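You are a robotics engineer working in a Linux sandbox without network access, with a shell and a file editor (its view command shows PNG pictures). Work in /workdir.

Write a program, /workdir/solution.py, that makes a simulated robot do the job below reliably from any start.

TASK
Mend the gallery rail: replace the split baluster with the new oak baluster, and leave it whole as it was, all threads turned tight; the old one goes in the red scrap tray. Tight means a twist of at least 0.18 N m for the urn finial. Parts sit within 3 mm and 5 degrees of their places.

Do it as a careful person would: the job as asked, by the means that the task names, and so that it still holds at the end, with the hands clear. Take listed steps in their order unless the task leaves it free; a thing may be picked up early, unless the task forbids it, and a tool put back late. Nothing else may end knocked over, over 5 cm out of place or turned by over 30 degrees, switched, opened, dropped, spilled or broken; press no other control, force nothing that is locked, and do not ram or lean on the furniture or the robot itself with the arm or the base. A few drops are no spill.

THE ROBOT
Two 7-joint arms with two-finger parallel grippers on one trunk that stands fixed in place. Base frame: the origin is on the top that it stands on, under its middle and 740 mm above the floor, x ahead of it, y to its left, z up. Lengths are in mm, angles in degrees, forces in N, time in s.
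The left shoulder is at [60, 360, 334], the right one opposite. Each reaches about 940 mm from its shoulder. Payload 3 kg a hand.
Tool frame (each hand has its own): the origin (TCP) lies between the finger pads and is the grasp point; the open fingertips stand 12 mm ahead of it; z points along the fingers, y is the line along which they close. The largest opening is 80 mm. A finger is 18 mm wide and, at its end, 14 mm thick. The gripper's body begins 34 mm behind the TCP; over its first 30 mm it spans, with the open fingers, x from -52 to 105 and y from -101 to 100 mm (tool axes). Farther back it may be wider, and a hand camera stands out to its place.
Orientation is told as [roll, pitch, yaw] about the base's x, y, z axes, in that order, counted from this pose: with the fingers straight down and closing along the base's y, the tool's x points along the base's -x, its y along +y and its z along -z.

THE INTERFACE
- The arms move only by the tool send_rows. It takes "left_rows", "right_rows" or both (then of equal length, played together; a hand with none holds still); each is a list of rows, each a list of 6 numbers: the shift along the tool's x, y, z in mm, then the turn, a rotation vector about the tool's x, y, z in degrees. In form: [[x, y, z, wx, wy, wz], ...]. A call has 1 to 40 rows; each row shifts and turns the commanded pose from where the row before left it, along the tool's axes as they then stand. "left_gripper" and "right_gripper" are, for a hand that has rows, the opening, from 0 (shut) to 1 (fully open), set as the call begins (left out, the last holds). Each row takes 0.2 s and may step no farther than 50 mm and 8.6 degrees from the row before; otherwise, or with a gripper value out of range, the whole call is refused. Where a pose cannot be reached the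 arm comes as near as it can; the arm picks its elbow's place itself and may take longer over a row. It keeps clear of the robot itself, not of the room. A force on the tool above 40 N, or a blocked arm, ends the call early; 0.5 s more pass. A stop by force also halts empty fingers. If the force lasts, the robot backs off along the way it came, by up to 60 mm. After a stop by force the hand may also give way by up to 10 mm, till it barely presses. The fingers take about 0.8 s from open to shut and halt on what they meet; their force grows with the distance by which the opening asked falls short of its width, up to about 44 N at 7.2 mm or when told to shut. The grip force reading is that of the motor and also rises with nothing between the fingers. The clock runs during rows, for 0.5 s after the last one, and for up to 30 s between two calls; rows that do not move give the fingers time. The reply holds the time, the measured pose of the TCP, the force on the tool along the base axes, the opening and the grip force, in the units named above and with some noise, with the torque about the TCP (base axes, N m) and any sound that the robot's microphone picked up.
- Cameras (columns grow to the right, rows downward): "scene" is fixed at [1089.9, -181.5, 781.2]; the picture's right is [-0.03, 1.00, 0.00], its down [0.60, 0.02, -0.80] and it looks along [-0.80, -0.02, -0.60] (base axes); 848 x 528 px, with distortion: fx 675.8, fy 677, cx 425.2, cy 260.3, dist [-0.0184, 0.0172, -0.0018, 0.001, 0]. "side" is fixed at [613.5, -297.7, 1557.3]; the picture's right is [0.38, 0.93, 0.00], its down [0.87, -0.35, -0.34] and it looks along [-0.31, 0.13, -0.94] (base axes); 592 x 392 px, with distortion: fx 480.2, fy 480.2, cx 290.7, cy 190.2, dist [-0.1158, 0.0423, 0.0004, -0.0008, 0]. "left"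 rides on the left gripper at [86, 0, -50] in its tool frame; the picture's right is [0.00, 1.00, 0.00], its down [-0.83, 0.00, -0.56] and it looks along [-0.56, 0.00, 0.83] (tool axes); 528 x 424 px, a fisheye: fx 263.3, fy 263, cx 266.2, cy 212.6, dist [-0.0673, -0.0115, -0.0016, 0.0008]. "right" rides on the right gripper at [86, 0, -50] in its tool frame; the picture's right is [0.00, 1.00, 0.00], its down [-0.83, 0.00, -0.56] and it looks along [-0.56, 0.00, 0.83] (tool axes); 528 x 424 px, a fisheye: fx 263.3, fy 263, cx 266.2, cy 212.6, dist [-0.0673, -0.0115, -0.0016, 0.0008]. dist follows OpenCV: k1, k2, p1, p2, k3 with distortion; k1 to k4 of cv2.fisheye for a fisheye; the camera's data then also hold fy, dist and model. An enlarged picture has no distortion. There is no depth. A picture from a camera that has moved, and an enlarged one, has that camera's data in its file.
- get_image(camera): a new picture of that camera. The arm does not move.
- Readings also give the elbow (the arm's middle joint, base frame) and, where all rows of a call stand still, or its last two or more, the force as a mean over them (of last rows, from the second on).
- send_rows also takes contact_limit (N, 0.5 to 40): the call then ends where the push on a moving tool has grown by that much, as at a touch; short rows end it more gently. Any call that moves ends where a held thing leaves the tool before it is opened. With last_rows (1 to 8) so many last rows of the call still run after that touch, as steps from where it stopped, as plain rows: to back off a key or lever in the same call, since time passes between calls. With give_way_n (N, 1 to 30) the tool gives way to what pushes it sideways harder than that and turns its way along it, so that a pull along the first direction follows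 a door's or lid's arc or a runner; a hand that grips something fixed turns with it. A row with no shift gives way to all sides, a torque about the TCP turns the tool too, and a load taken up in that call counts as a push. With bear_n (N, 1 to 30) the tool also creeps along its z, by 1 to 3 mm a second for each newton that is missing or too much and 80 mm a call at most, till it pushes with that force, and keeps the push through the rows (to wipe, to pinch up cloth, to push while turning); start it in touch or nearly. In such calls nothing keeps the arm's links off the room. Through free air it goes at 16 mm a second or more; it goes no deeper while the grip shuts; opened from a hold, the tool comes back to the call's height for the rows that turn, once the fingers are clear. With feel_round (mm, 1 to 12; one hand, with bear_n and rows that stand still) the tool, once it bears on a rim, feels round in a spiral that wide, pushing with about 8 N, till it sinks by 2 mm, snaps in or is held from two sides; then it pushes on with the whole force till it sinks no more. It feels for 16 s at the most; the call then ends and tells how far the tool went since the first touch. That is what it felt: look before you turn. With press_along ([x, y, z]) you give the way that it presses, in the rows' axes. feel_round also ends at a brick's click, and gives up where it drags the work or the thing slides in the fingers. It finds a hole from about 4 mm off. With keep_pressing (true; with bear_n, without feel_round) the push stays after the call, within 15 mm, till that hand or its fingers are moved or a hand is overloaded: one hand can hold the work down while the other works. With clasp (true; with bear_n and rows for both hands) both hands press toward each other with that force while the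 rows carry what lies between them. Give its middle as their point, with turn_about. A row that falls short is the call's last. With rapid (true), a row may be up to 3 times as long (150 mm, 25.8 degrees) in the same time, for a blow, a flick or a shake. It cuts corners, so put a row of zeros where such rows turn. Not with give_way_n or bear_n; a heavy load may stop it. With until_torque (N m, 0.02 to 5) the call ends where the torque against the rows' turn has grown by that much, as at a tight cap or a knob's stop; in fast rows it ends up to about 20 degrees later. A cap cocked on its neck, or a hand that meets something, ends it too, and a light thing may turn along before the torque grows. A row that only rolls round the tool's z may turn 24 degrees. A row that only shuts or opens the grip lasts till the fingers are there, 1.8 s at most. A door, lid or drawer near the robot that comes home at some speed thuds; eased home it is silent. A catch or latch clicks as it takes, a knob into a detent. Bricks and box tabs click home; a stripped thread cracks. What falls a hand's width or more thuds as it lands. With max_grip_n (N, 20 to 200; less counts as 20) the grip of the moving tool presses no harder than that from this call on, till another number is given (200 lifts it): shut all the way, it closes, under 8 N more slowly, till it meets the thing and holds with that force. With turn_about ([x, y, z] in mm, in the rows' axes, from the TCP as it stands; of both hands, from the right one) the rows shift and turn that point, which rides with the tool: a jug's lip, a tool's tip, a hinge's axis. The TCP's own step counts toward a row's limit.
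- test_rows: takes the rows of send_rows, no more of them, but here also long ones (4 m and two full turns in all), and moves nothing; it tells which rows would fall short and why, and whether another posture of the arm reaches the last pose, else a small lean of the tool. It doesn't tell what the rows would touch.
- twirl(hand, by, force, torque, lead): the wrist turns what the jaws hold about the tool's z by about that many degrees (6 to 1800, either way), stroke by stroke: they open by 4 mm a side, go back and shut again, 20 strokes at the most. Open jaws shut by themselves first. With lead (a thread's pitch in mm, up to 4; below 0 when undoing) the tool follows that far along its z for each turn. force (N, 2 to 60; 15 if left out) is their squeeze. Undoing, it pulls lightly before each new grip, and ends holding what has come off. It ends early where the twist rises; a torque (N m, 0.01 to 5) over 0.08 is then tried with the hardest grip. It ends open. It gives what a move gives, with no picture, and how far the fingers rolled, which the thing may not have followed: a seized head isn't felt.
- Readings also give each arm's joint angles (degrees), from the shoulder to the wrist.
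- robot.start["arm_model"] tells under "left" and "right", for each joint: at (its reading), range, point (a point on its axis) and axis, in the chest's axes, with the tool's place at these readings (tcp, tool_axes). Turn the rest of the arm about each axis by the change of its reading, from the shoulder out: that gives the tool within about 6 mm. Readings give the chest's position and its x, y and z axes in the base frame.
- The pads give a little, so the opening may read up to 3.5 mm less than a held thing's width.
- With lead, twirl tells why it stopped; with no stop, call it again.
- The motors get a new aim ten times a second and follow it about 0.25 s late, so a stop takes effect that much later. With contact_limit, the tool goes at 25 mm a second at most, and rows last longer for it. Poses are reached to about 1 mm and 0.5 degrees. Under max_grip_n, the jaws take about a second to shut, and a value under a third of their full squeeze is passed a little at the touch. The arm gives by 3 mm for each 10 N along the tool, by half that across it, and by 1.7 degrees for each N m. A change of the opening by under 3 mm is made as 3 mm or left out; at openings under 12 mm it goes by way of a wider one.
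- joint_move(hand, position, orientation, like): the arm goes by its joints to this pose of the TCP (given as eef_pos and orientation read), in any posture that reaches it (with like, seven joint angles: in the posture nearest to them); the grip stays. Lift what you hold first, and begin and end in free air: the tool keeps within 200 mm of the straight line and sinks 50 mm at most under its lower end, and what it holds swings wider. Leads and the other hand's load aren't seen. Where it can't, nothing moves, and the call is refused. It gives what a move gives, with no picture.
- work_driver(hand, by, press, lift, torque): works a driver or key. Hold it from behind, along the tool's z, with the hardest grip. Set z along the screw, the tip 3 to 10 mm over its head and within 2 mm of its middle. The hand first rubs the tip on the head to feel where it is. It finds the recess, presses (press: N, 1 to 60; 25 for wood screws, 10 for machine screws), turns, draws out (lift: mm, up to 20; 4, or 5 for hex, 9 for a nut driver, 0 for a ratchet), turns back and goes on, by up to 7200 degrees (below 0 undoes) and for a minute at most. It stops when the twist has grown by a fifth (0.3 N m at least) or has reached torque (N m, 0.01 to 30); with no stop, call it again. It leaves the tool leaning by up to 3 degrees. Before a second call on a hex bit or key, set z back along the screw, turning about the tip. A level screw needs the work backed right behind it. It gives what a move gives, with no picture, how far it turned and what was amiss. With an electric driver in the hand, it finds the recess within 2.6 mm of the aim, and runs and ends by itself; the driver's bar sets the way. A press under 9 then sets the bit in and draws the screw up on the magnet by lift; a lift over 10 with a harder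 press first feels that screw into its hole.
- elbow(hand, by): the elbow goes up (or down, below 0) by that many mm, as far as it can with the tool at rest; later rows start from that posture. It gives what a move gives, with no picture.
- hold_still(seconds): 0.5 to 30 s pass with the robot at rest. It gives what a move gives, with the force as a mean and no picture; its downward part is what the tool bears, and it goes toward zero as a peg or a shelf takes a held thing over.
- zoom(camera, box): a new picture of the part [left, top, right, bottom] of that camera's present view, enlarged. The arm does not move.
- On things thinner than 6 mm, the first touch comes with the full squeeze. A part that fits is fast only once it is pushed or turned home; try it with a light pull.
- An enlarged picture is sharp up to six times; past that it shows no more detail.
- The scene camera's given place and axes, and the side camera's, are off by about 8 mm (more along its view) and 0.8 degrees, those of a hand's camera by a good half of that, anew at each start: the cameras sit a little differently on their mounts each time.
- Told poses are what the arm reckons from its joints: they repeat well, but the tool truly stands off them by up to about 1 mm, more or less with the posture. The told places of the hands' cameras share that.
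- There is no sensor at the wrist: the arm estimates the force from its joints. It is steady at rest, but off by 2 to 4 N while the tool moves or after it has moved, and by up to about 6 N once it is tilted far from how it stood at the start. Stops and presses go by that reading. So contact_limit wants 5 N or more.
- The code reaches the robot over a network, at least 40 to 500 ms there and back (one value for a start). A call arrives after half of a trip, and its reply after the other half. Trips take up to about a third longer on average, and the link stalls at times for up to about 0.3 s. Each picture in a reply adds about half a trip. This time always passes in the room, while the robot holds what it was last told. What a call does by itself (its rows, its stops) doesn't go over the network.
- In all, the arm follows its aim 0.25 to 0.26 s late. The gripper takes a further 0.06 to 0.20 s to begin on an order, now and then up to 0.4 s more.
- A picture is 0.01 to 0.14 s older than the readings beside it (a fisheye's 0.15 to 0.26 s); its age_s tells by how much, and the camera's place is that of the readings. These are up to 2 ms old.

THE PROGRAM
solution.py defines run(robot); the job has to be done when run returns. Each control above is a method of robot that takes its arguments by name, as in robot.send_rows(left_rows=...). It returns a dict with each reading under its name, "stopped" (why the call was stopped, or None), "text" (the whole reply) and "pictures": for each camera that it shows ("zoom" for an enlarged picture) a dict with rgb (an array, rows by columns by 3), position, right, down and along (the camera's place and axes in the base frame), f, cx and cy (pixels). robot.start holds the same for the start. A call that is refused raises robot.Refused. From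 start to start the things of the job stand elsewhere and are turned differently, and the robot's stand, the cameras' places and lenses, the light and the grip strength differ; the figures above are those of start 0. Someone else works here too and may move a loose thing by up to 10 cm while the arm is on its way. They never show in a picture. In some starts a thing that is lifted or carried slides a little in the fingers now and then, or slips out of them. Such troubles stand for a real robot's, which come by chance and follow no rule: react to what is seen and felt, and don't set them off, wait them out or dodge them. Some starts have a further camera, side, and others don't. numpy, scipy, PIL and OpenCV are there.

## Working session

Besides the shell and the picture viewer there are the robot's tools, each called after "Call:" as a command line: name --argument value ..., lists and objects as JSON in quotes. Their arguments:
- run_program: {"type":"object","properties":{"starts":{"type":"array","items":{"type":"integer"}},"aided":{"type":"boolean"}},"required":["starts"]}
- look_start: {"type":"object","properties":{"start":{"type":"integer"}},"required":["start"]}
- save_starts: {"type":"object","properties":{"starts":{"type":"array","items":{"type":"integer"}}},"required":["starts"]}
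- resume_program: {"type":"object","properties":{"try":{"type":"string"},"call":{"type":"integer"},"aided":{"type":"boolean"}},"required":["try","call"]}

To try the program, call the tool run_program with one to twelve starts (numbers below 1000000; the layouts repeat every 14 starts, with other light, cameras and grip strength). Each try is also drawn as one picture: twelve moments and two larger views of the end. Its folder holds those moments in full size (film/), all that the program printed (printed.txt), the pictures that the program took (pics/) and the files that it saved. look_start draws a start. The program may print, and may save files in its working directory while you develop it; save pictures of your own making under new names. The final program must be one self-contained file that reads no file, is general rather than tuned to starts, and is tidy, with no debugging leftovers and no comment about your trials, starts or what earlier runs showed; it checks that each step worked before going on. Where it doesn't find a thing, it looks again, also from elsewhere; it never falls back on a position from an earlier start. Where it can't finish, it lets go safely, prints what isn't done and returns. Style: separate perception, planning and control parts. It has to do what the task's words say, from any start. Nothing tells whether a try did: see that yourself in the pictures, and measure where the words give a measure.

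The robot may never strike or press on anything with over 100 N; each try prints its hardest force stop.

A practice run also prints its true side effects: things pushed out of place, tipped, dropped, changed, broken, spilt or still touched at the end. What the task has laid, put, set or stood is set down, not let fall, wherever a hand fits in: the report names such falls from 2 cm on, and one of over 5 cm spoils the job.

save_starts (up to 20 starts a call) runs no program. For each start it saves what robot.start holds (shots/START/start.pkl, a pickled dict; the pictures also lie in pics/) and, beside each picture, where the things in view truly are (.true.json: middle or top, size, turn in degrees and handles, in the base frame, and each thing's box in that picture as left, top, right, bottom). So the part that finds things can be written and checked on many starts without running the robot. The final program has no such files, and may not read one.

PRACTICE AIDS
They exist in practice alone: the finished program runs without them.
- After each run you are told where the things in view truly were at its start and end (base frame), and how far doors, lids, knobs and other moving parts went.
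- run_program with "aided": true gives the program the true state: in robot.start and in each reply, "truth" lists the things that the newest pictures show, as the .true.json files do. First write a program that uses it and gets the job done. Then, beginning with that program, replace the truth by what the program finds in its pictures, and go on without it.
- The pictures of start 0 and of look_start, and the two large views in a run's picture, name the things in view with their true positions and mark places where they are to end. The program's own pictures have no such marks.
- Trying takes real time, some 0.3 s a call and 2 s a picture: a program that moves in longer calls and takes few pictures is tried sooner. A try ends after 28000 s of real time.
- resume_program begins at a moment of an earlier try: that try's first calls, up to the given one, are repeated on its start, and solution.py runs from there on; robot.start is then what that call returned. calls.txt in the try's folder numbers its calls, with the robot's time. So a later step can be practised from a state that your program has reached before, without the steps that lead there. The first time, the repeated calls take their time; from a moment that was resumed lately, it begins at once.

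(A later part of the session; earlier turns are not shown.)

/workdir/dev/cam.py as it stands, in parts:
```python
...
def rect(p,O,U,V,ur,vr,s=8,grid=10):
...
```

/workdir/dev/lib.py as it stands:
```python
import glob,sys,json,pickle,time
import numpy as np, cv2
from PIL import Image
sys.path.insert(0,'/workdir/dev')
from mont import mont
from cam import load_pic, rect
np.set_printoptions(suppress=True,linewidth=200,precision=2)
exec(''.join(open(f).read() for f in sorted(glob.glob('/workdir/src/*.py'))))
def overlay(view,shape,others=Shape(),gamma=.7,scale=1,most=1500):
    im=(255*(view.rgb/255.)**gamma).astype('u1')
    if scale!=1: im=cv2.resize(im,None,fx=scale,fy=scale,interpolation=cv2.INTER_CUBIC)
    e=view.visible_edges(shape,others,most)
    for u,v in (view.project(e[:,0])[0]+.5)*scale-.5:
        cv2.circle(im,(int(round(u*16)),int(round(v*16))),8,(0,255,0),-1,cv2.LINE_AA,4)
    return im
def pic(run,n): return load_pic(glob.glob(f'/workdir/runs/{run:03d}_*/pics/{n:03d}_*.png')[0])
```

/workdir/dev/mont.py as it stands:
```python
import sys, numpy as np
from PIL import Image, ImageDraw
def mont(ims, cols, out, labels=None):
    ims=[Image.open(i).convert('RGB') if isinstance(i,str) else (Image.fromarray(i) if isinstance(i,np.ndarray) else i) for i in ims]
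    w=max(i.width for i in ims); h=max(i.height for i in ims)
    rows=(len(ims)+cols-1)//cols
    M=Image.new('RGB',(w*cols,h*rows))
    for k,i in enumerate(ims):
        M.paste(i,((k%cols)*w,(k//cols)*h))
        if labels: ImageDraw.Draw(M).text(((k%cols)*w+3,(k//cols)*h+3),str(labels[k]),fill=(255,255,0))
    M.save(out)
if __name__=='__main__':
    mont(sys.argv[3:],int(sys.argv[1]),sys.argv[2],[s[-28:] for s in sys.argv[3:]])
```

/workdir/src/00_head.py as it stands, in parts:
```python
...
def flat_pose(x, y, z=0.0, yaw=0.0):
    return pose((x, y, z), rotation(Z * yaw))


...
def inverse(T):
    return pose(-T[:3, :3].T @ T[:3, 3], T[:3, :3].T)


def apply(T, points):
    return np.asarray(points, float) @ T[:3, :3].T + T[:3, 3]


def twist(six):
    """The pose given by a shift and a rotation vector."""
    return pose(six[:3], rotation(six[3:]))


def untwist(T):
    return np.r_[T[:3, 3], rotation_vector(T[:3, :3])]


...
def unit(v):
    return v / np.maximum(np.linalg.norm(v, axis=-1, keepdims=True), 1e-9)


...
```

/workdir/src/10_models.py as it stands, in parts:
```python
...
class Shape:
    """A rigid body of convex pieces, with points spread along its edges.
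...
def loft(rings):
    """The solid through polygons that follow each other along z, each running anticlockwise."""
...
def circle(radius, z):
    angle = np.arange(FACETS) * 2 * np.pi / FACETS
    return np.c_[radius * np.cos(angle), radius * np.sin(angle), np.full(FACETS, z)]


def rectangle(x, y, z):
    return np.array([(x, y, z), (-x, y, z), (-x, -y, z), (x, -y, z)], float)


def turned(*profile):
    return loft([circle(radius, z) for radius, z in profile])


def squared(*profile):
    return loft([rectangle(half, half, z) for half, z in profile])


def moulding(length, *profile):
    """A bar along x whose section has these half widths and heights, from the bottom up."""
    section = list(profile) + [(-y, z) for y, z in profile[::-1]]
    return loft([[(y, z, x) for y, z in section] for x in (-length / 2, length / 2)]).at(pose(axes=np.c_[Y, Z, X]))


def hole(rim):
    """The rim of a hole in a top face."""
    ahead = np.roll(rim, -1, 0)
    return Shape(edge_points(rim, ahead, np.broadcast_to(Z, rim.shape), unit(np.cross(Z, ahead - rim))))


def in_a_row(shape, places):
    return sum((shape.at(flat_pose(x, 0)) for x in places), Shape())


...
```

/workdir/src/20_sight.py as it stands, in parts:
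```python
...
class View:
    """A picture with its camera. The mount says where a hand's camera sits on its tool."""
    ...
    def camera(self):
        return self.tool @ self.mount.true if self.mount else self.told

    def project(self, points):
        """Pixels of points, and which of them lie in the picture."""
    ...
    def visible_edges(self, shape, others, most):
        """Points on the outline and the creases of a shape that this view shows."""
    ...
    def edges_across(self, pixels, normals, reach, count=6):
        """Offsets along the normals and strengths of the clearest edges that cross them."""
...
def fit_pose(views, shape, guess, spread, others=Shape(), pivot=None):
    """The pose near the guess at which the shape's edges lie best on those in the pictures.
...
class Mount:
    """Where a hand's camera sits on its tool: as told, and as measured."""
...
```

View /workdir/dev/view/a.png

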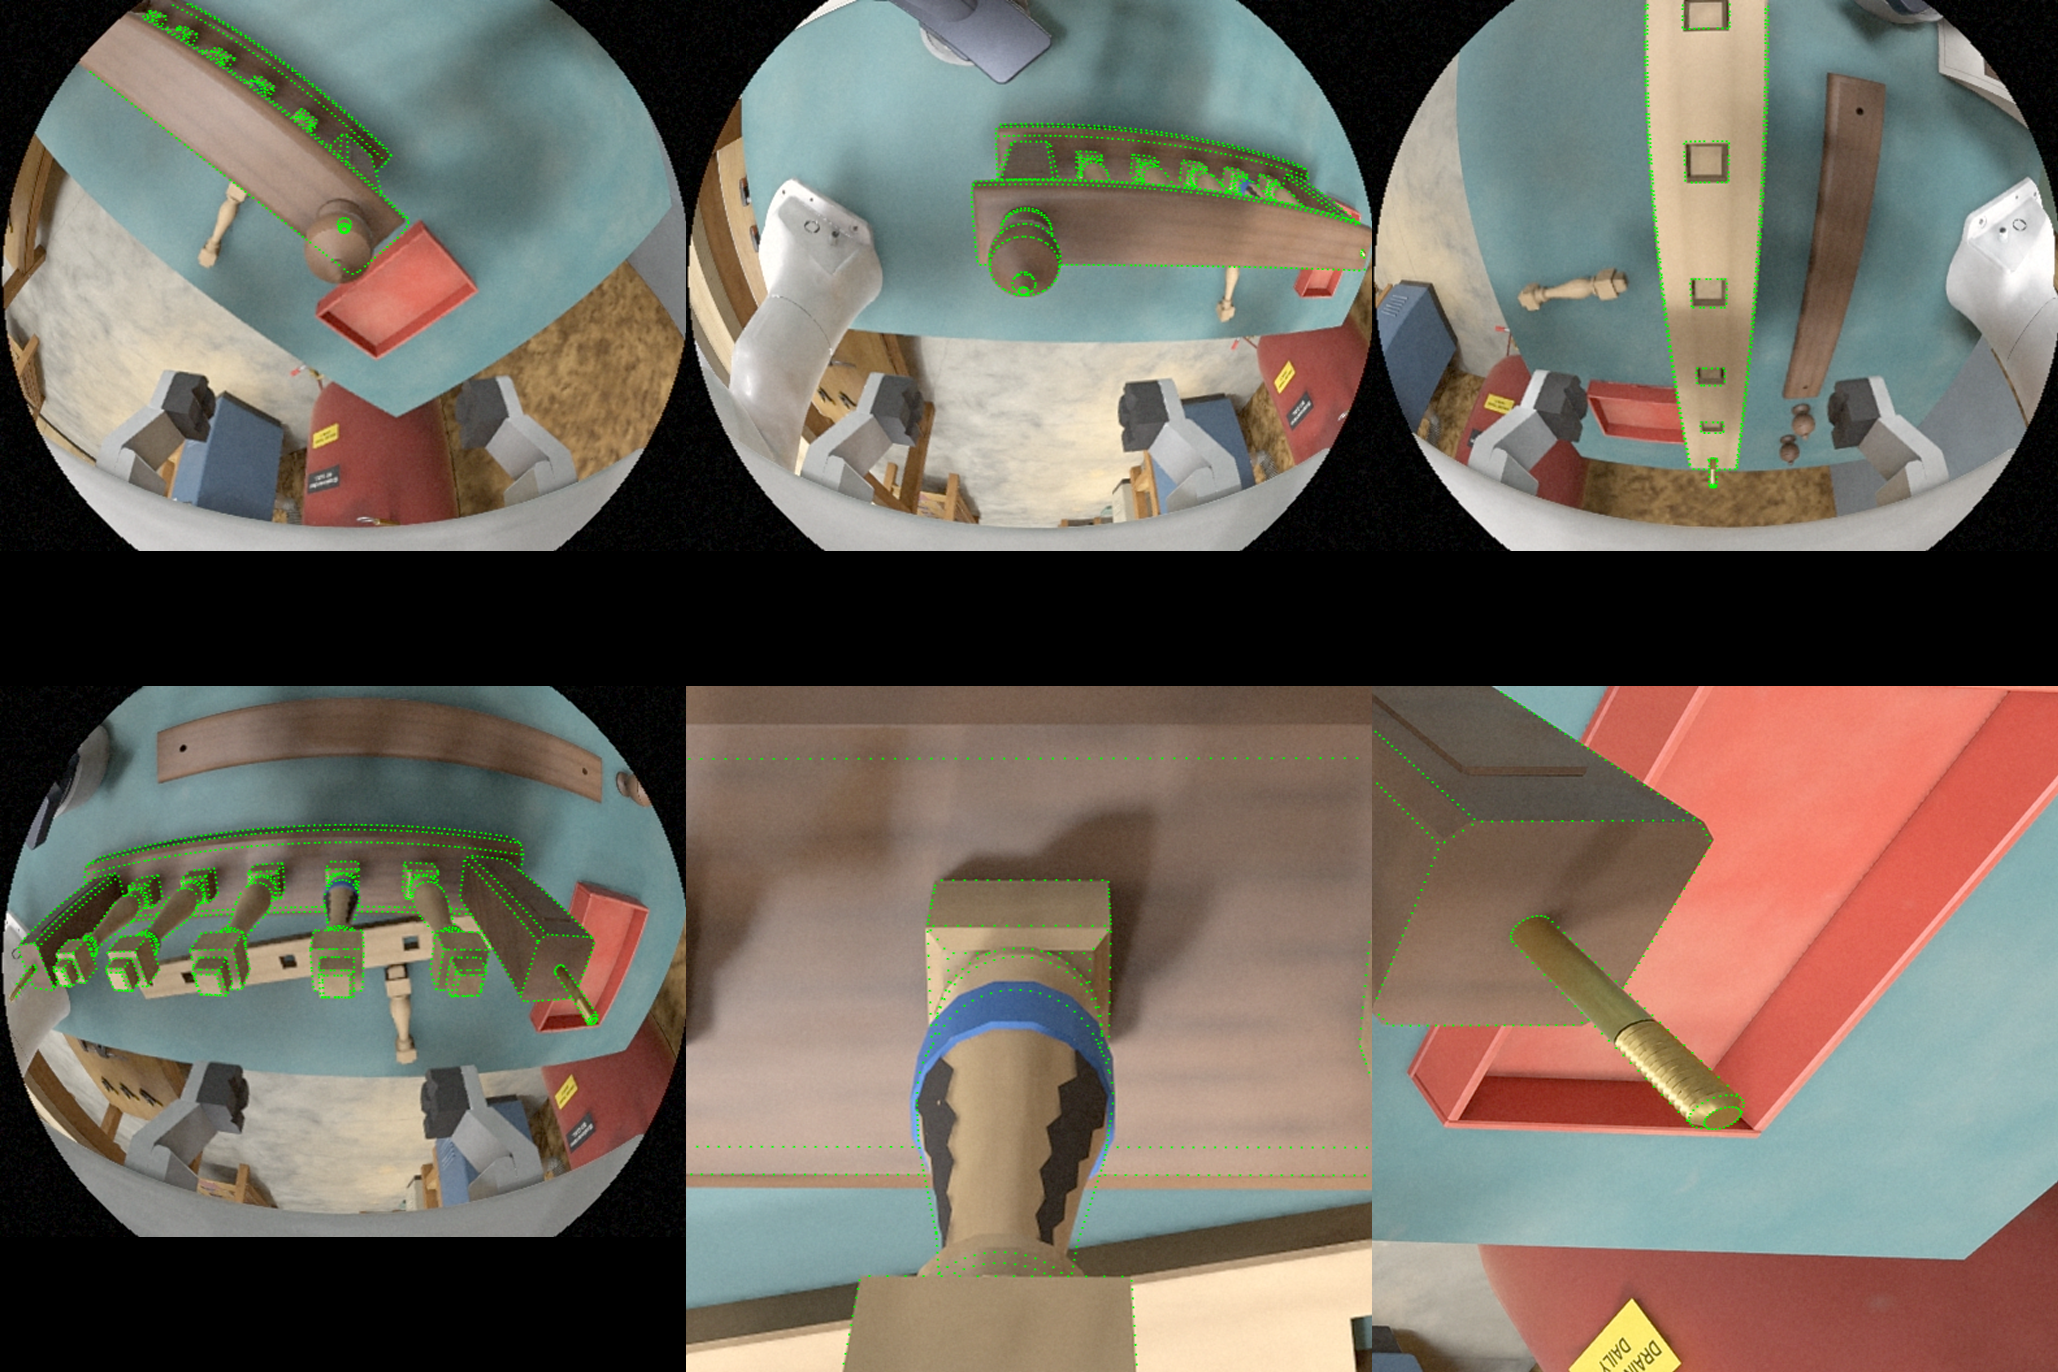

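```bash
cd /workdir/dev && cat > t3.py <<'E'
from lib import *
m=Mount(CAMERA_ON_TOOL)
G=flat_pose(258,57,0,47)
POSTS=in_a_row(loft([[(x, y, z) for x, y in POST_SECTION] for z in (BASE_TOP, POST_TOP)]) + turned((3, POST_TOP), (3, STUD_TOP - 1), (2, STUD_TOP)), STUDS)
BL=squared((11, 9), (11, 27), (8.5, 29.5))+ squared((8.5, 113), (11, 115), (11, 131)) + squared((7, 131), (7, 140.5), (5.5, 142))
S=POSTS+in_a_row(BL.at(flat_pose(0,0,19)),(-112,-56,0,112))
vs=[View(pic(7,n),m) for n in (111,112,113,114)]
f=fit_pose(vs,S,G,[5,5,5,1,1,1]); f=fit_pose(vs,S,f.pose,[2,2,2,1,1,1]); print(untwist(inverse(G)@f.pose),f.match)
G1=f.pose
def side(v,G,x,ur,vr,s=8,grid=5,y=0,face=False):
    O=apply(G,[x,y,0]); V=G[:3,2]; U=G[:3,0] if face else unit(np.cross(V,v.camera[:3,3]-O))
    return rect(v.picture,O,U,V,ur,vr,s,grid)
vs2=[View(pic(7,n),m) for n in (119,120,121)]
f=fit_pose(vs2,S,G1,[2,2,2,.5,.5,.5]); print(untwist(inverse(G)@f.pose),f.match); G2=f.pose
ims=[side(vs[1],G1,-56,(-20,20),(15,170)),side(vs2[0],G2,0,(-20,20),(15,170)),side(vs2[1],G2,0,(-20,20),(15,170)),side(vs2[0],G2,0,(-20,20),(15,170),y=-11,face=True),side(vs[1],G1,0,(-20,20),(15,170),y=-11,face=True)]
mont(ims,5,'view/a.png')
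ims=[rect(v.picture,apply(G1,[x,0,0]),G1[:3,1],G1[:3,2],(-40,40),(-5,35),10,5) for v,x in ((vs[0],-200),(vs[3],200))]
ims+=[overlay(vs[0],FRAME.at(G1)),overlay(vs[3],FRAME.at(G1))]
mont(ims,2,'view/b.png')
E
python3 t3.py
```

```text
[ 0.43 -9.29  2.71  0.06  0.24  0.25] 0.5678321478699688
[ 0.31 -9.62  3.13 -0.03  0.34 -0.18] 0.432967504814444
```

View /workdir/dev/view/a.png

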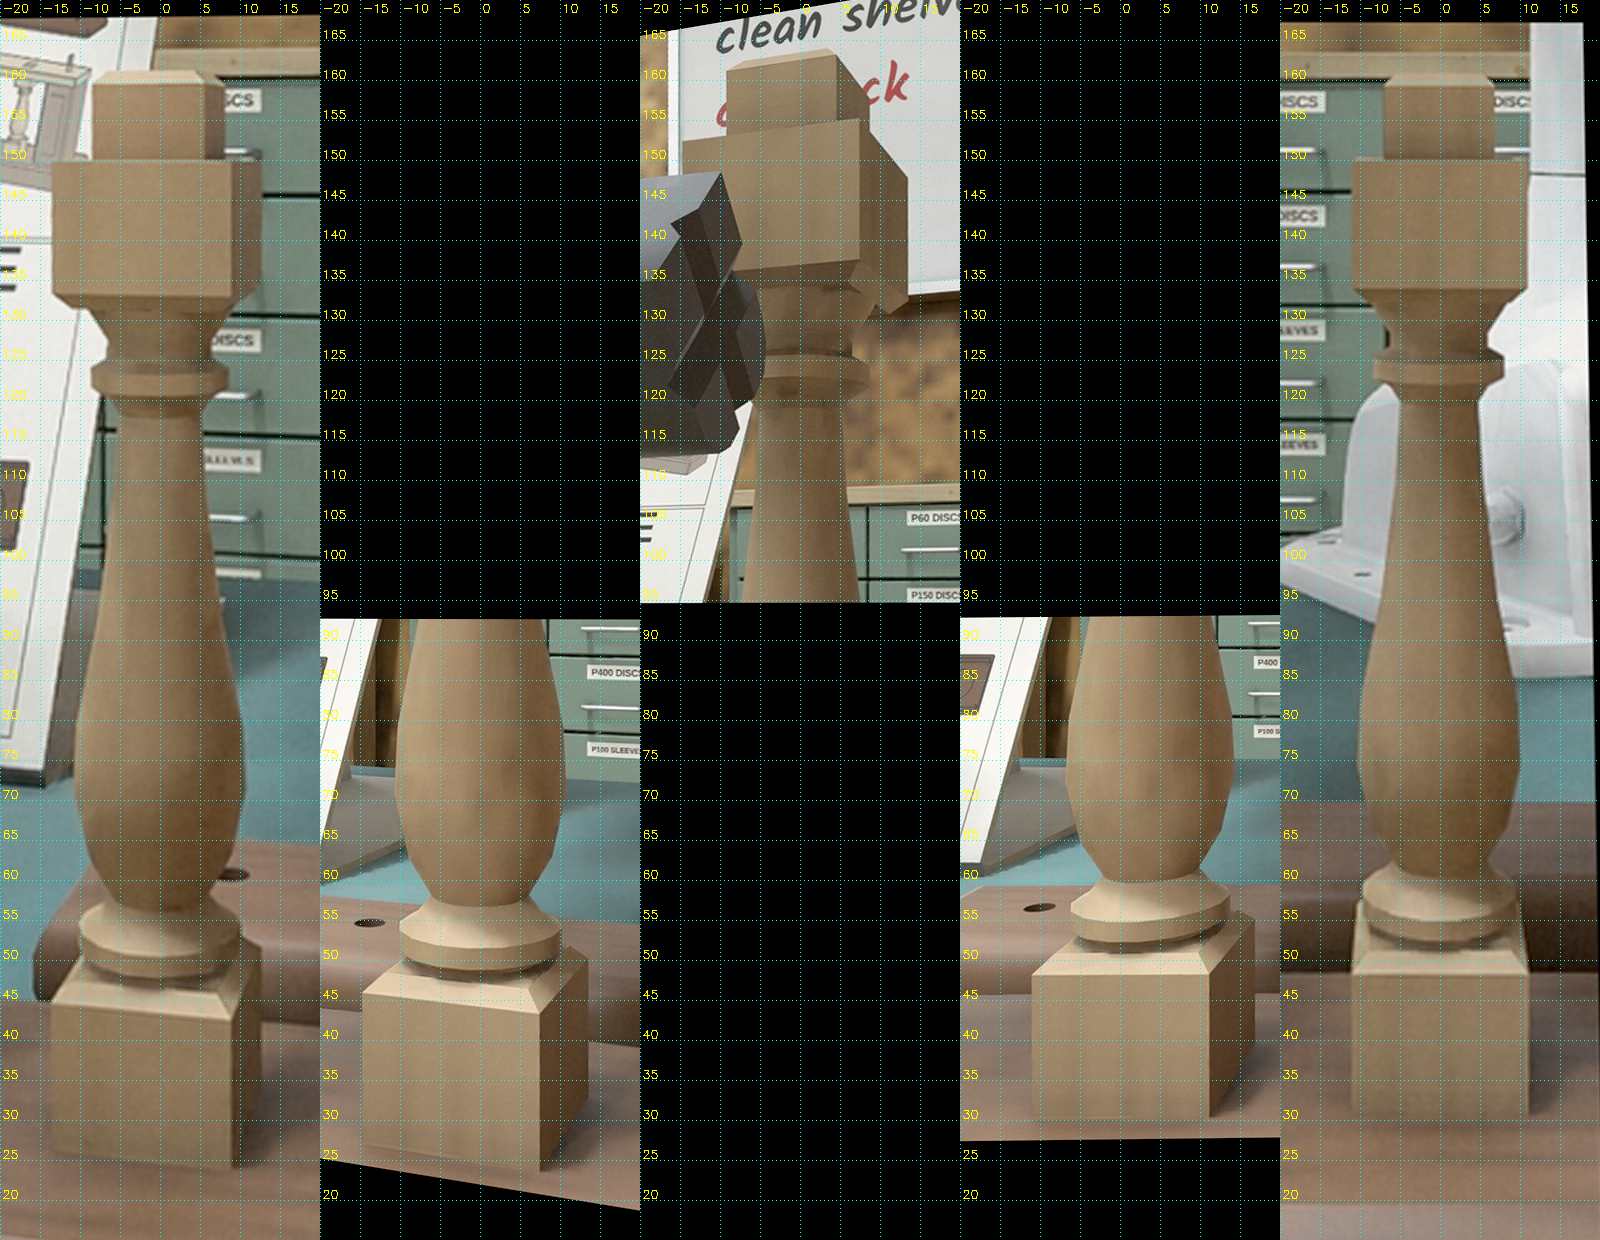

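View /workdir/dev/view/b.png

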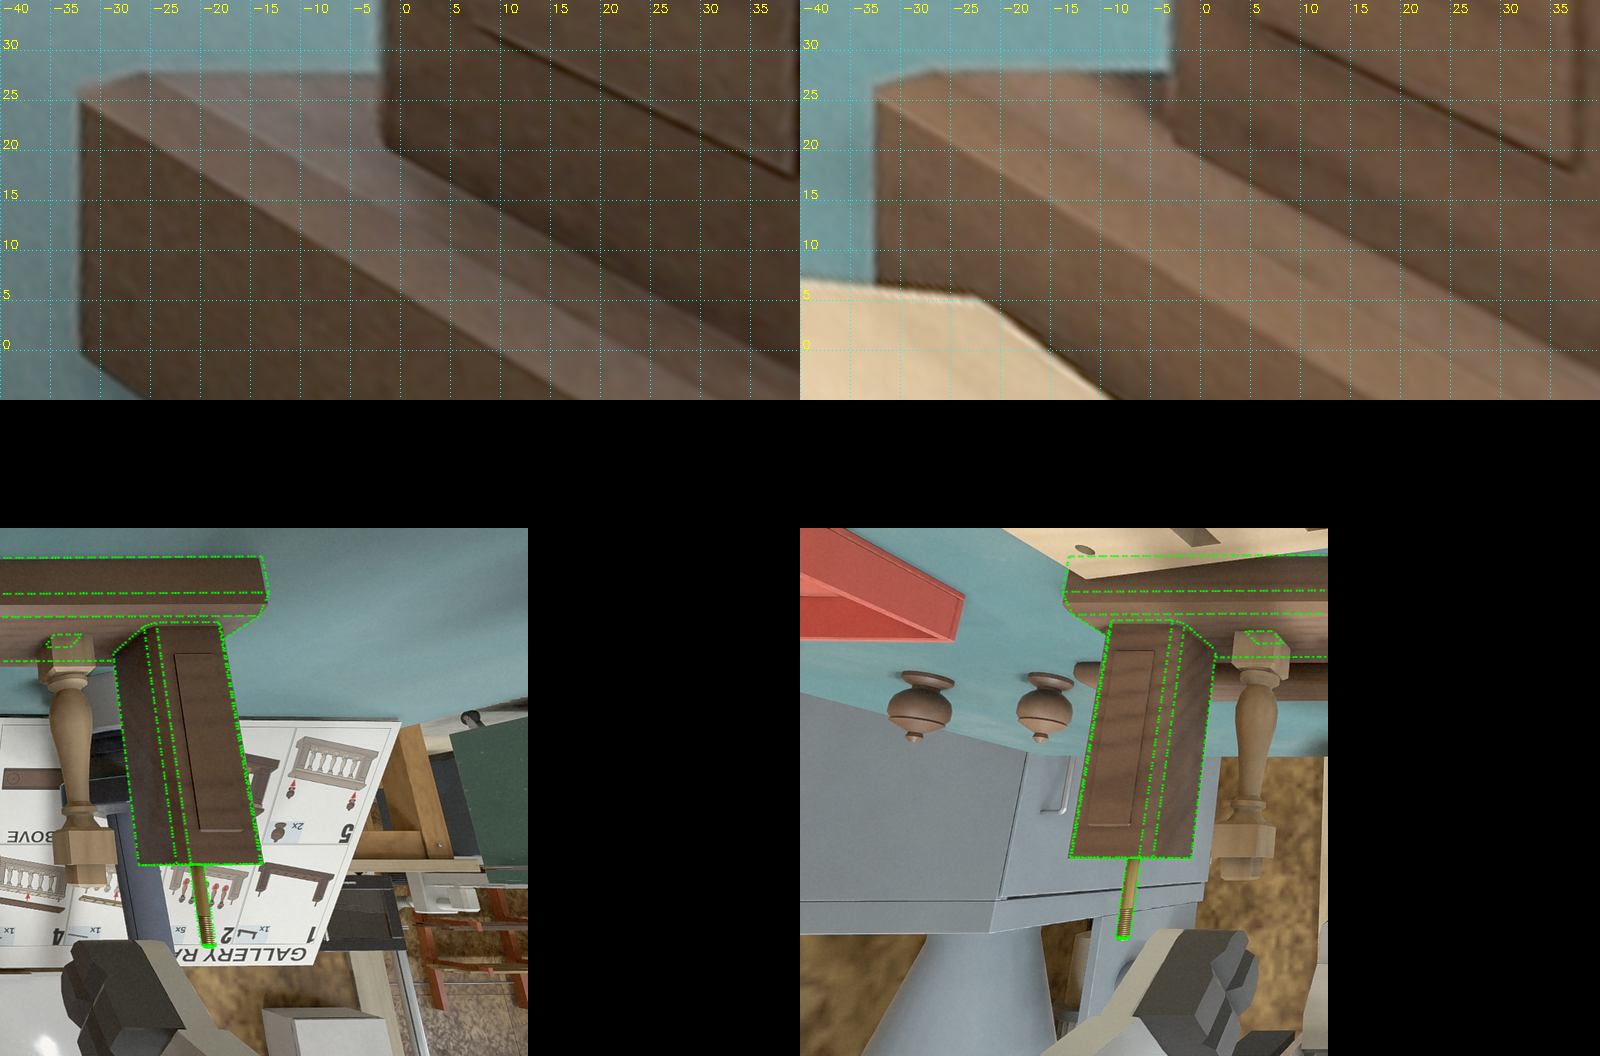

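```bash
cd /workdir/dev && cat > bundle.py <<'E'
import lib
from lib import *
from scipy.spatial import cKDTree
lib.EDGE_SPACING=1.4993
def bundle(make,p0,groups,sig=1.0,iters=6,fixed=()):
    """groups: [views, fn(parts)->shape, pose, spread]"""
    names=[k for k in p0 if k not in fixed]; p=dict(p0); n=len(names); N=n+6*len(groups)
    for it in range(iters):
        parts=make(p); dparts=[make({**p,k:p[k]+1e-4}) for k in names]
        H=np.zeros((N,N)); g=np.zeros(N); ms=[]
        for gi,gr in enumerate(groups):
            views,fn,T,spread=gr
            S=fn(parts); D=[fn(d).edges[:,0] for d in dparts]
            D=np.array([(d-S.edges[:,0])/1e-4 if d.shape==S.edges[:,0].shape else 0*S.edges[:,0] for d in D])
            if it==0: T=gr[2]=fit_pose(views,S,T,spread).pose
            W=S.at(T); tree=cKDTree(W.edges[:,:2].reshape(-1,6)); m=[]
            for v in views:
                e=v.visible_edges(W,Shape(),1500)
                if len(e)<8: continue
                idx=tree.query(e[:,:2].reshape(-1,6))[1]; P=e[:,0]; px=v.project(P)[0]
                nr=unit(v.project(P+e[:,1]*.1)[0]-px)[:,::-1]*[1,-1]
                sl=np.stack([((v.project(P+a*.1)[0]-px)*nr).sum(1)/.1 for a in T[:3,:3].T],1)
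                sc=np.linalg.norm(sl,axis=1); tol=np.hypot(.7,sc*[.7,.5,.35,.25,.15,.12,.12,.12,.12,.12][it])
                pl,st=v.edges_across(px,nr,int(max(4,np.max(tol)*3)))
                w=st*np.exp(-.5*(pl/(1.5*tol[:,None]))**2); b=w.argmax(1); r=pl[np.arange(len(b)),b]; w=w.max(1); m+=list(w)
                J=np.zeros((len(P),N)); J[:,:n]=np.einsum('knj,nj->nk',D[:,idx],sl)
                J[:,n+6*gi:n+6*gi+6]=np.c_[sl,np.radians(np.cross(apply(inverse(T),P),sl))]
                w=w/tol**2; H+=(J.T*w)@J; g+=(w*r)@J
            ms.append(np.mean(m))
        pr=np.r_[np.full(n,sig**-2.),np.full(N-n,2.)]; g[:n]+=np.array([p0[k]-p[k] for k in names])*pr[:n]
        C=np.linalg.inv(H+np.diag(pr)); d=C@g
        for k,x in zip(names,d): p[k]+=x
        for gi,gr in enumerate(groups): gr[2]=gr[2]@twist(d[n+6*gi:n+6*gi+6])
    print('match',np.array(ms))
    print(' '.join(f'{k}={p[k]:.2f}({C[i,i]**.5:.2f})' for i,k in enumerate(names)))
    return p
def prof(pre,pts): return {f'{pre}{a}{i}':float(v) for i,q in enumerate(pts) for a,v in zip('rz',q)}
def get(p,pre):
    o=[];i=0
    while f'{pre}r{i}' in p: o.append((p[f'{pre}r{i}'],p[f'{pre}z{i}'])); i+=1
    return o
E
cat > t4.py <<'E'
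from bundle import *
m=Mount(CAMERA_ON_TOOL); G=flat_pose(258,57,0,47)
p0=dict(by=34,bz=26,by2=28,bz2=29,by3=22,top=30,mo=7.5,po=20,pc=16,sr=3,sc=1,sz=189,sx=168,tn=7,tc=1.4,tz=1.4,bl=11,b1=29,b2=31.5,br=8.5,b3=113,b4=115,br2=8.5,
 sub_c=1,sub_w=20,sub_m=7.5,sub_h=3.75,top_h=3.75)
p0.update(prof('t',[(10,33),(10,35.5),(6.3,39.5),(9,45),(10.6,53),(10.2,60),(8,73),(6.3,85),(5.2,101),(8.5,103.5),(8.5,105.5),(6.2,108)]))
p0.update(prof('f',[(14,0),(14,3),(7,8),(7,11),(12,16),(16,24),(17,30),(16,35),(15,36),(16,37),(10,43),(3.5,46),(5,50),(2,55)]))
p0.update(prof('m',[(22, 0), (25.5, 5), (25.5, 12), (22, 16), (16, 18)]))
def make(p):
    a,c=p['po'],p['pc']; sec=[(a,-c),(a,c),(c,a),(-c,a),(-a,c),(-a,-c),(-c,-a),(c,-a)]
    frame=moulding(400,(p['by'],0),(p['by'],p['bz']),(p['by2'],p['bz2']),(p['by3'],p['top']))+in_a_row(hole(rectangle(p['mo'],p['mo'],p['top'])),MORTISES)+in_a_row(loft([[(x,y,z) for x,y in sec] for z in (p['top'],150)])+turned((p['sr'],150),(p['sr'],p['sz']-p['sc']),(p['sr']-p['sc'],p['sz'])),(-p['sx'],p['sx']))
    t=p['tn']; b=p['bl']
    bal=squared((t-p['tc'],0),(t,p['tz']),(t,p['top']-19))+squared((b,p['top']-19),(b,p['b1']),(p['br'],p['b2']))+turned((7.5,p['b2']),*get(p,'t'),(8.4,p['b3']))+squared((p['br2'],p['b3']),(b,p['b4']),(b,131))+squared((t,131),(t,142-p['tz']),(t-p['tc'],142))
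    w=p['sub_w']
    sub=moulding(380,(w,0),(w,14-p['sub_c']),(w-p['sub_c'],14))+in_a_row(hole(rectangle(p['sub_m'],p['sub_m'],14)),MORTISES)+in_a_row(hole(circle(p['sub_h'],14)),STUDS)
    top=moulding(394,*get(p,'m'))+in_a_row(hole(circle(p['top_h'],18)),STUDS)
    return dict(frame=frame,bal=bal,sub=sub,top=top,fin=turned(*get(p,'f')))
up=lambda z,x=0:flat_pose(x,0,z)
four=lambda s:s['frame']+in_a_row(s['bal'].at(up(19)),(-112,-56,0,112))
five=lambda s:s['frame']+in_a_row(s['bal'].at(up(19)),MORTISES)
V=lambda r,*ns:[View(pic(r,n),m) for n in ns]
sp=[3,3,3,.6,.6,.6]; GR=G@twist([.4,-9.3,2.7,0,0.2,0.1])
if __name__=='__main__':
  groups=[[V(7,111,112,113,114),four,GR,sp],[V(7,118,119,120,121),four,GR,sp],[V(5,96,97,98,99),five,G,sp],[V(5,101),five,G,sp],
    [V(5,75,76,78,79),lambda s:five(s)+s['sub'].at(up(150)),G@twist([-3,-3,2,0,0,0]),sp]]
  p=bundle(make,p0,groups,fixed=[k for k in p0 if k[0] in 'fm' and k[1] in 'rz']+['top_h'])
  s=make(p)
  mont([overlay(v,g[1](s).at(g[2])) for g,i in ((groups[0],0),(groups[1],0),(groups[1],1),(groups[2],2),(groups[2],3),(groups[4],1)) for v in [g[0][i]]],3,'view/a.png')
  ims=[]
  F=G@up(182,168)@twist([-1,0,4,0,0,0])
  for r,n,T in ((3,9,F),(7,114,None)):
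    v=V(r,n)[0]
    if T is None: T=fit_pose([v],FINIAL,flat_pose(400,400,0),[20,20,3,.5,.5,.1]).pose
    else: T=fit_pose([v],FINIAL,T,[3,3,3,.5,.5,.1]).pose
    print(T[:3,3]); ims.append(overlay(v,FINIAL.at(T),scale=1.5))
  mont(ims,2,'view/b.png')
E
time python3 t4.py
```

```text
match [0.78 0.61 0.68 0.69 0.72]
by=34.04(0.01) bz=26.21(0.03) by2=30.01(0.01) bz2=30.28(0.02) by3=22.01(1.00) top=30.24(0.03) mo=7.33(0.03) po=20.00(0.01) pc=16.98(0.02) sr=2.77(0.02) sc=0.95(0.04) sz=189.41(0.04) sx=168.11(0.02) tn=7.03(0.01) tc=1.59(0.02) tz=1.73(0.02) bl=11.02(0.01) b1=29.24(0.03) b2=31.54(0.02) br=9.14(0.03) b3=112.91(0.02) b4=114.89(0.02) br2=8.96(0.06) sub_c=0.31(0.02) sub_w=19.96(0.02) sub_m=7.31(0.01) sub_h=3.04(0.53) tr0=10.06(0.03) tz0=33.00(0.03) tr1=10.07(0.02) tz1=35.48(0.03) tr2=5.76(0.06) tz2=39.17(0.04) tr3=8.99(0.08) tz3=44.32(0.20) tr4=10.65(0.03) tz4=52.16(0.25) tr5=10.26(0.06) tz5=60.05(0.39) tr6=7.82(0.09) tz6=72.99(0.57) tr7=6.02(0.06) tz7=87.49(0.59) tr8=4.97(0.05) tz8=102.05(0.04) tr9=8.55(0.02) tz9=102.51(0.02) tr10=8.63(0.03) tz10=105.10(0.02) tr11=6.14(0.05) tz11=106.38(0.04)
[369.1  175.9  185.98]
[408.72 380.1    5.73]
real	0m18.021s
user	0m21.972s
sys	0m0.771s
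```

View /workdir/dev/view/a.png

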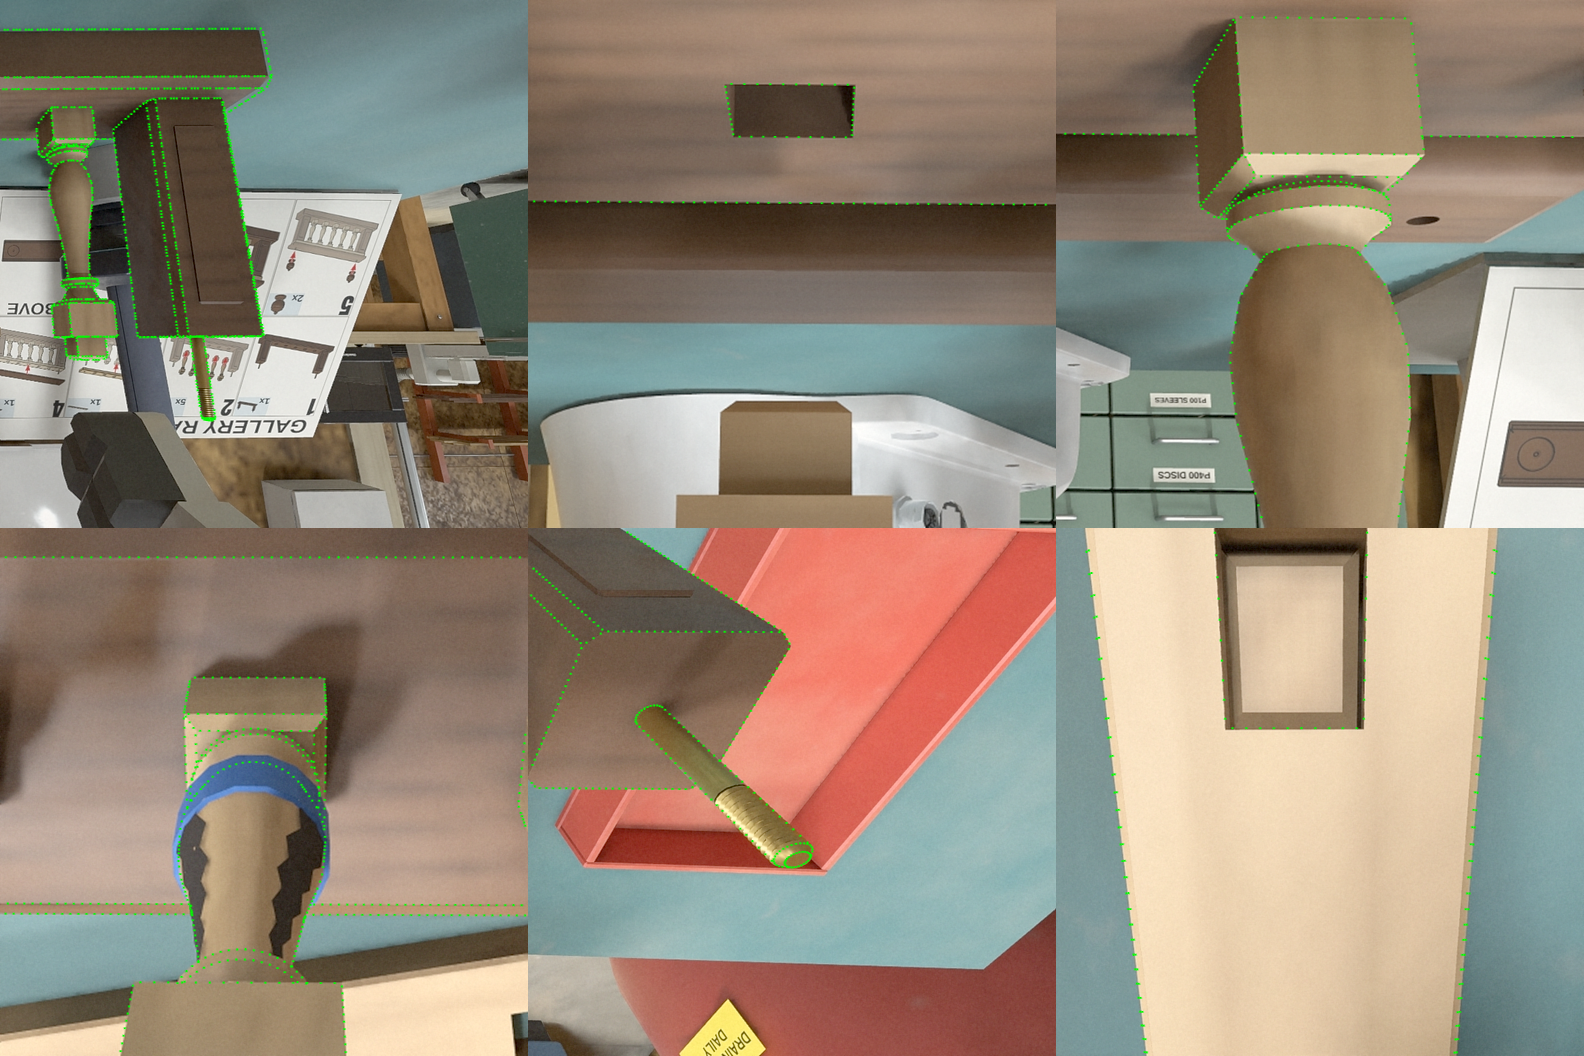

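```bash
cd /workdir/dev && cat > t5.py <<'E'
from t4 import *
def side(v,G,ur,vr,s=12,grid=5):
    O=G[:3,3]; V=G[:3,2]; U=unit(np.cross(V,v.camera[:3,3]-O))
    return rect(v.picture,O,U,V,ur,vr,s,grid)
v=V(7,114)[0]
T=fit_pose([v],FINIAL,flat_pose(408,380,4),[5,5,1,.5,.5,.1]).pose
v9=V(3,9)[0]; F=fit_pose([v9],FINIAL,flat_pose(369,176,186),[3,3,3,.5,.5,.1]).pose
v25=V(4,25)[0]; v22=V(4,22)[0]
R=G@twist([-1,-.5,4,0,0,0])@up(164)
mont([side(v,T,(-22,22),(-8,60)),side(v9,F,(-22,22),(-8,60)),rect(v9.picture,apply(R,[197,0,0]),R[:3,1],R[:3,2],(-32,32),(-10,30),12,5)],3,'view/a.png')
E
python3 t5.py
```

```text
(no output)
```

View /workdir/dev/view/a.png

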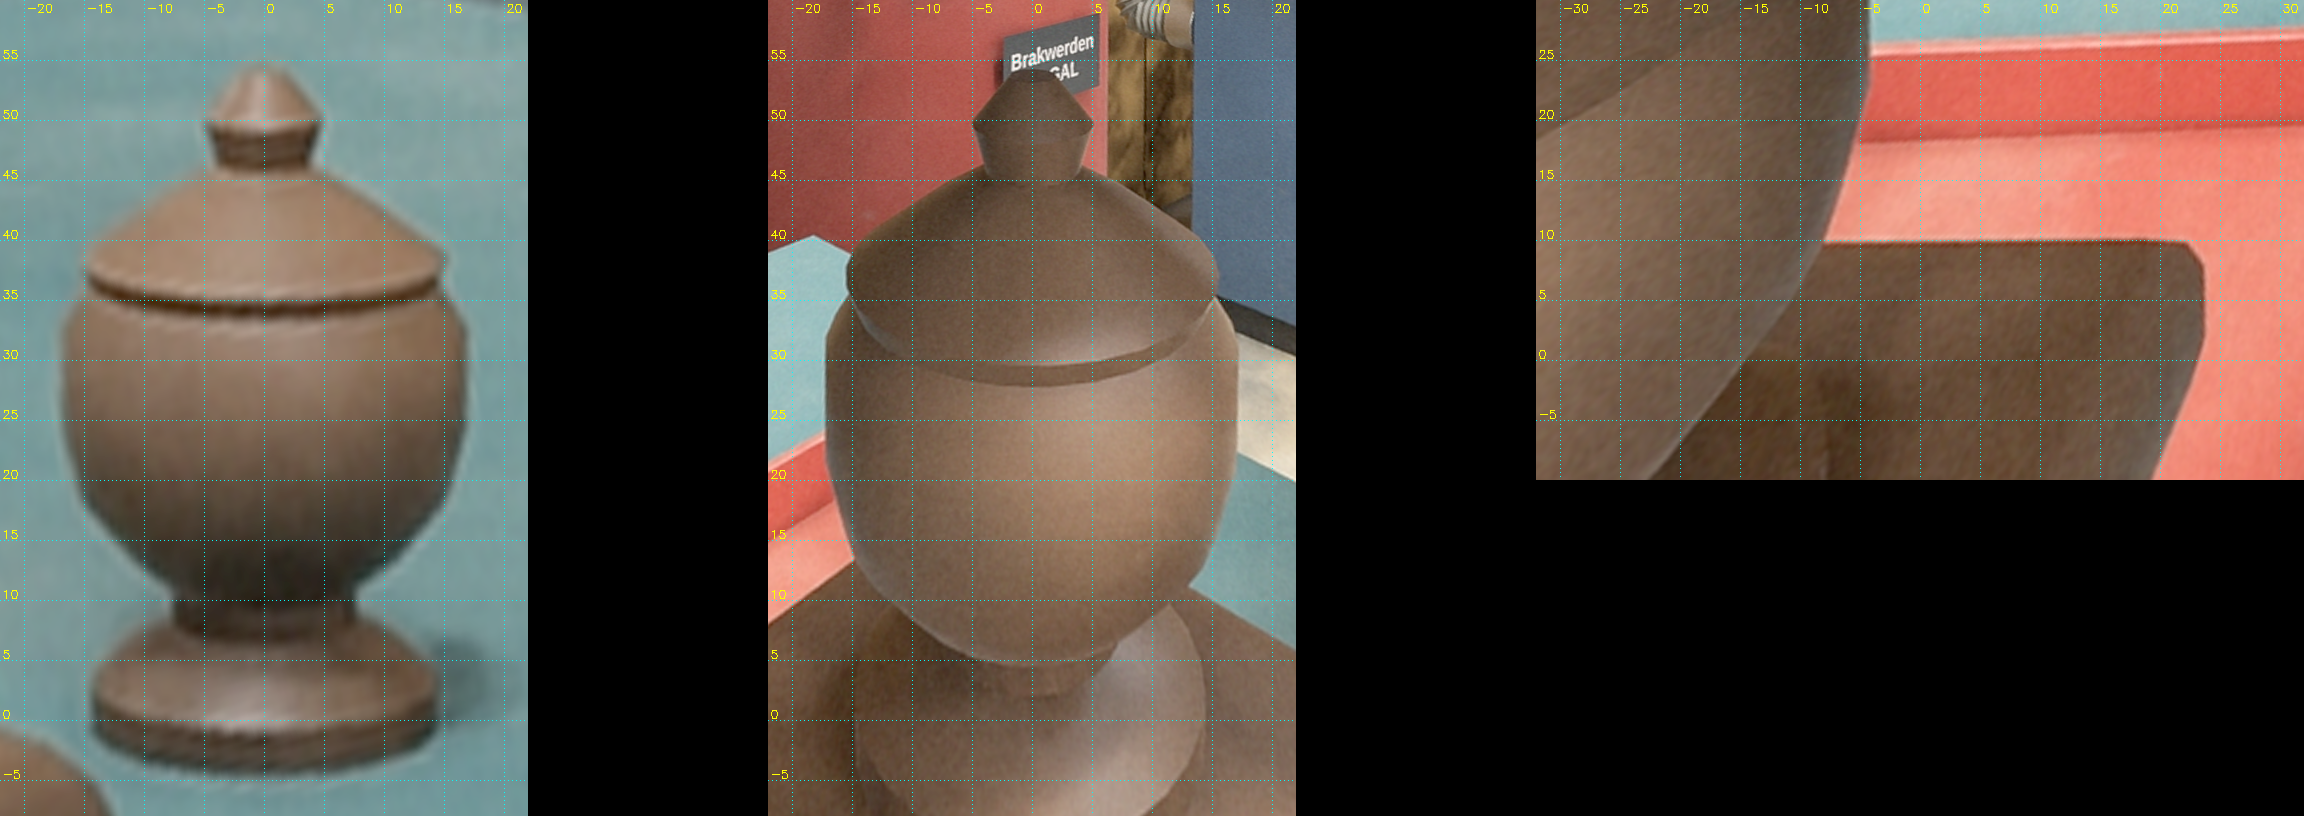

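```bash
cd /workdir/dev && cat > t5.py <<'E'
from bundle import *
m=Mount(CAMERA_ON_TOOL); V=lambda r,*ns:[View(pic(r,n),m) for n in ns]
p0=prof('f',[(14.5,0),(14.5,3),(11,6.5),(7.5,8.5),(7.5,11),(11.5,14.5),(15,19),(17,26),(17,33),(14.5,37),(15.5,38.5),(10,43),(4,46.5),(5,50.5),(1.8,55)])
make=lambda p: turned(*get(p,'f'))
sp=[3,3,3,.5,.5,.1]; I=lambda s:s
gs=[[V(7,114),I,flat_pose(408,380,4),sp],[V(3,9),I,flat_pose(369,176,186),sp],[V(3,7),I,flat_pose(370,179,186),sp],[V(3,17),I,flat_pose(369,176,190),sp],[V(4,31),I,flat_pose(397,397,4),sp],[V(4,25),I,flat_pose(369,177,238),sp]]
p=bundle(make,p0,gs,fixed=['fz0','fz14'])
print([(round(a,1),round(b,1)) for a,b in np.array(get(p,'f')).tolist()])
mont([overlay(g[0][0],make(p).at(g[2])) for g in gs],3,'view/a.png')
E
python3 t5.py
```

```text
match [0.89 0.76 0.77 0.77 0.76 0.76]
fr0=14.54(0.04) fr1=14.58(0.03) fz1=3.81(0.06) fr2=11.03(0.80) fz2=6.70(0.59) fr3=7.52(0.11) fz3=8.54(0.14) fr4=7.86(0.40) fz4=11.93(0.26) fr5=11.56(0.27) fz5=14.41(0.28) fr6=15.45(0.06) fz6=19.35(0.13) fr7=16.95(0.04) fz7=25.41(0.24) fr8=16.90(0.04) fz8=33.30(0.11) fr9=14.49(0.05) fz9=36.91(0.06) fr10=15.34(0.03) fz10=38.89(0.04) fr11=9.43(0.49) fz11=43.27(0.33) fr12=3.83(0.04) fz12=46.64(0.05) fr13=5.00(0.03) fz13=50.52(0.04) fr14=1.96(0.03)
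[(14.5, 0.0), (14.6, 3.8), (11.0, 6.7), (7.5, 8.5), (7.9, 11.9), (11.6, 14.4), (15.4, 19.4), (17.0, 25.4), (16.9, 33.3), (14.5, 36.9), (15.3, 38.9), (9.4, 43.3), (3.8, 46.6), (5.0, 50.5), (2.0, 55.0)]
```

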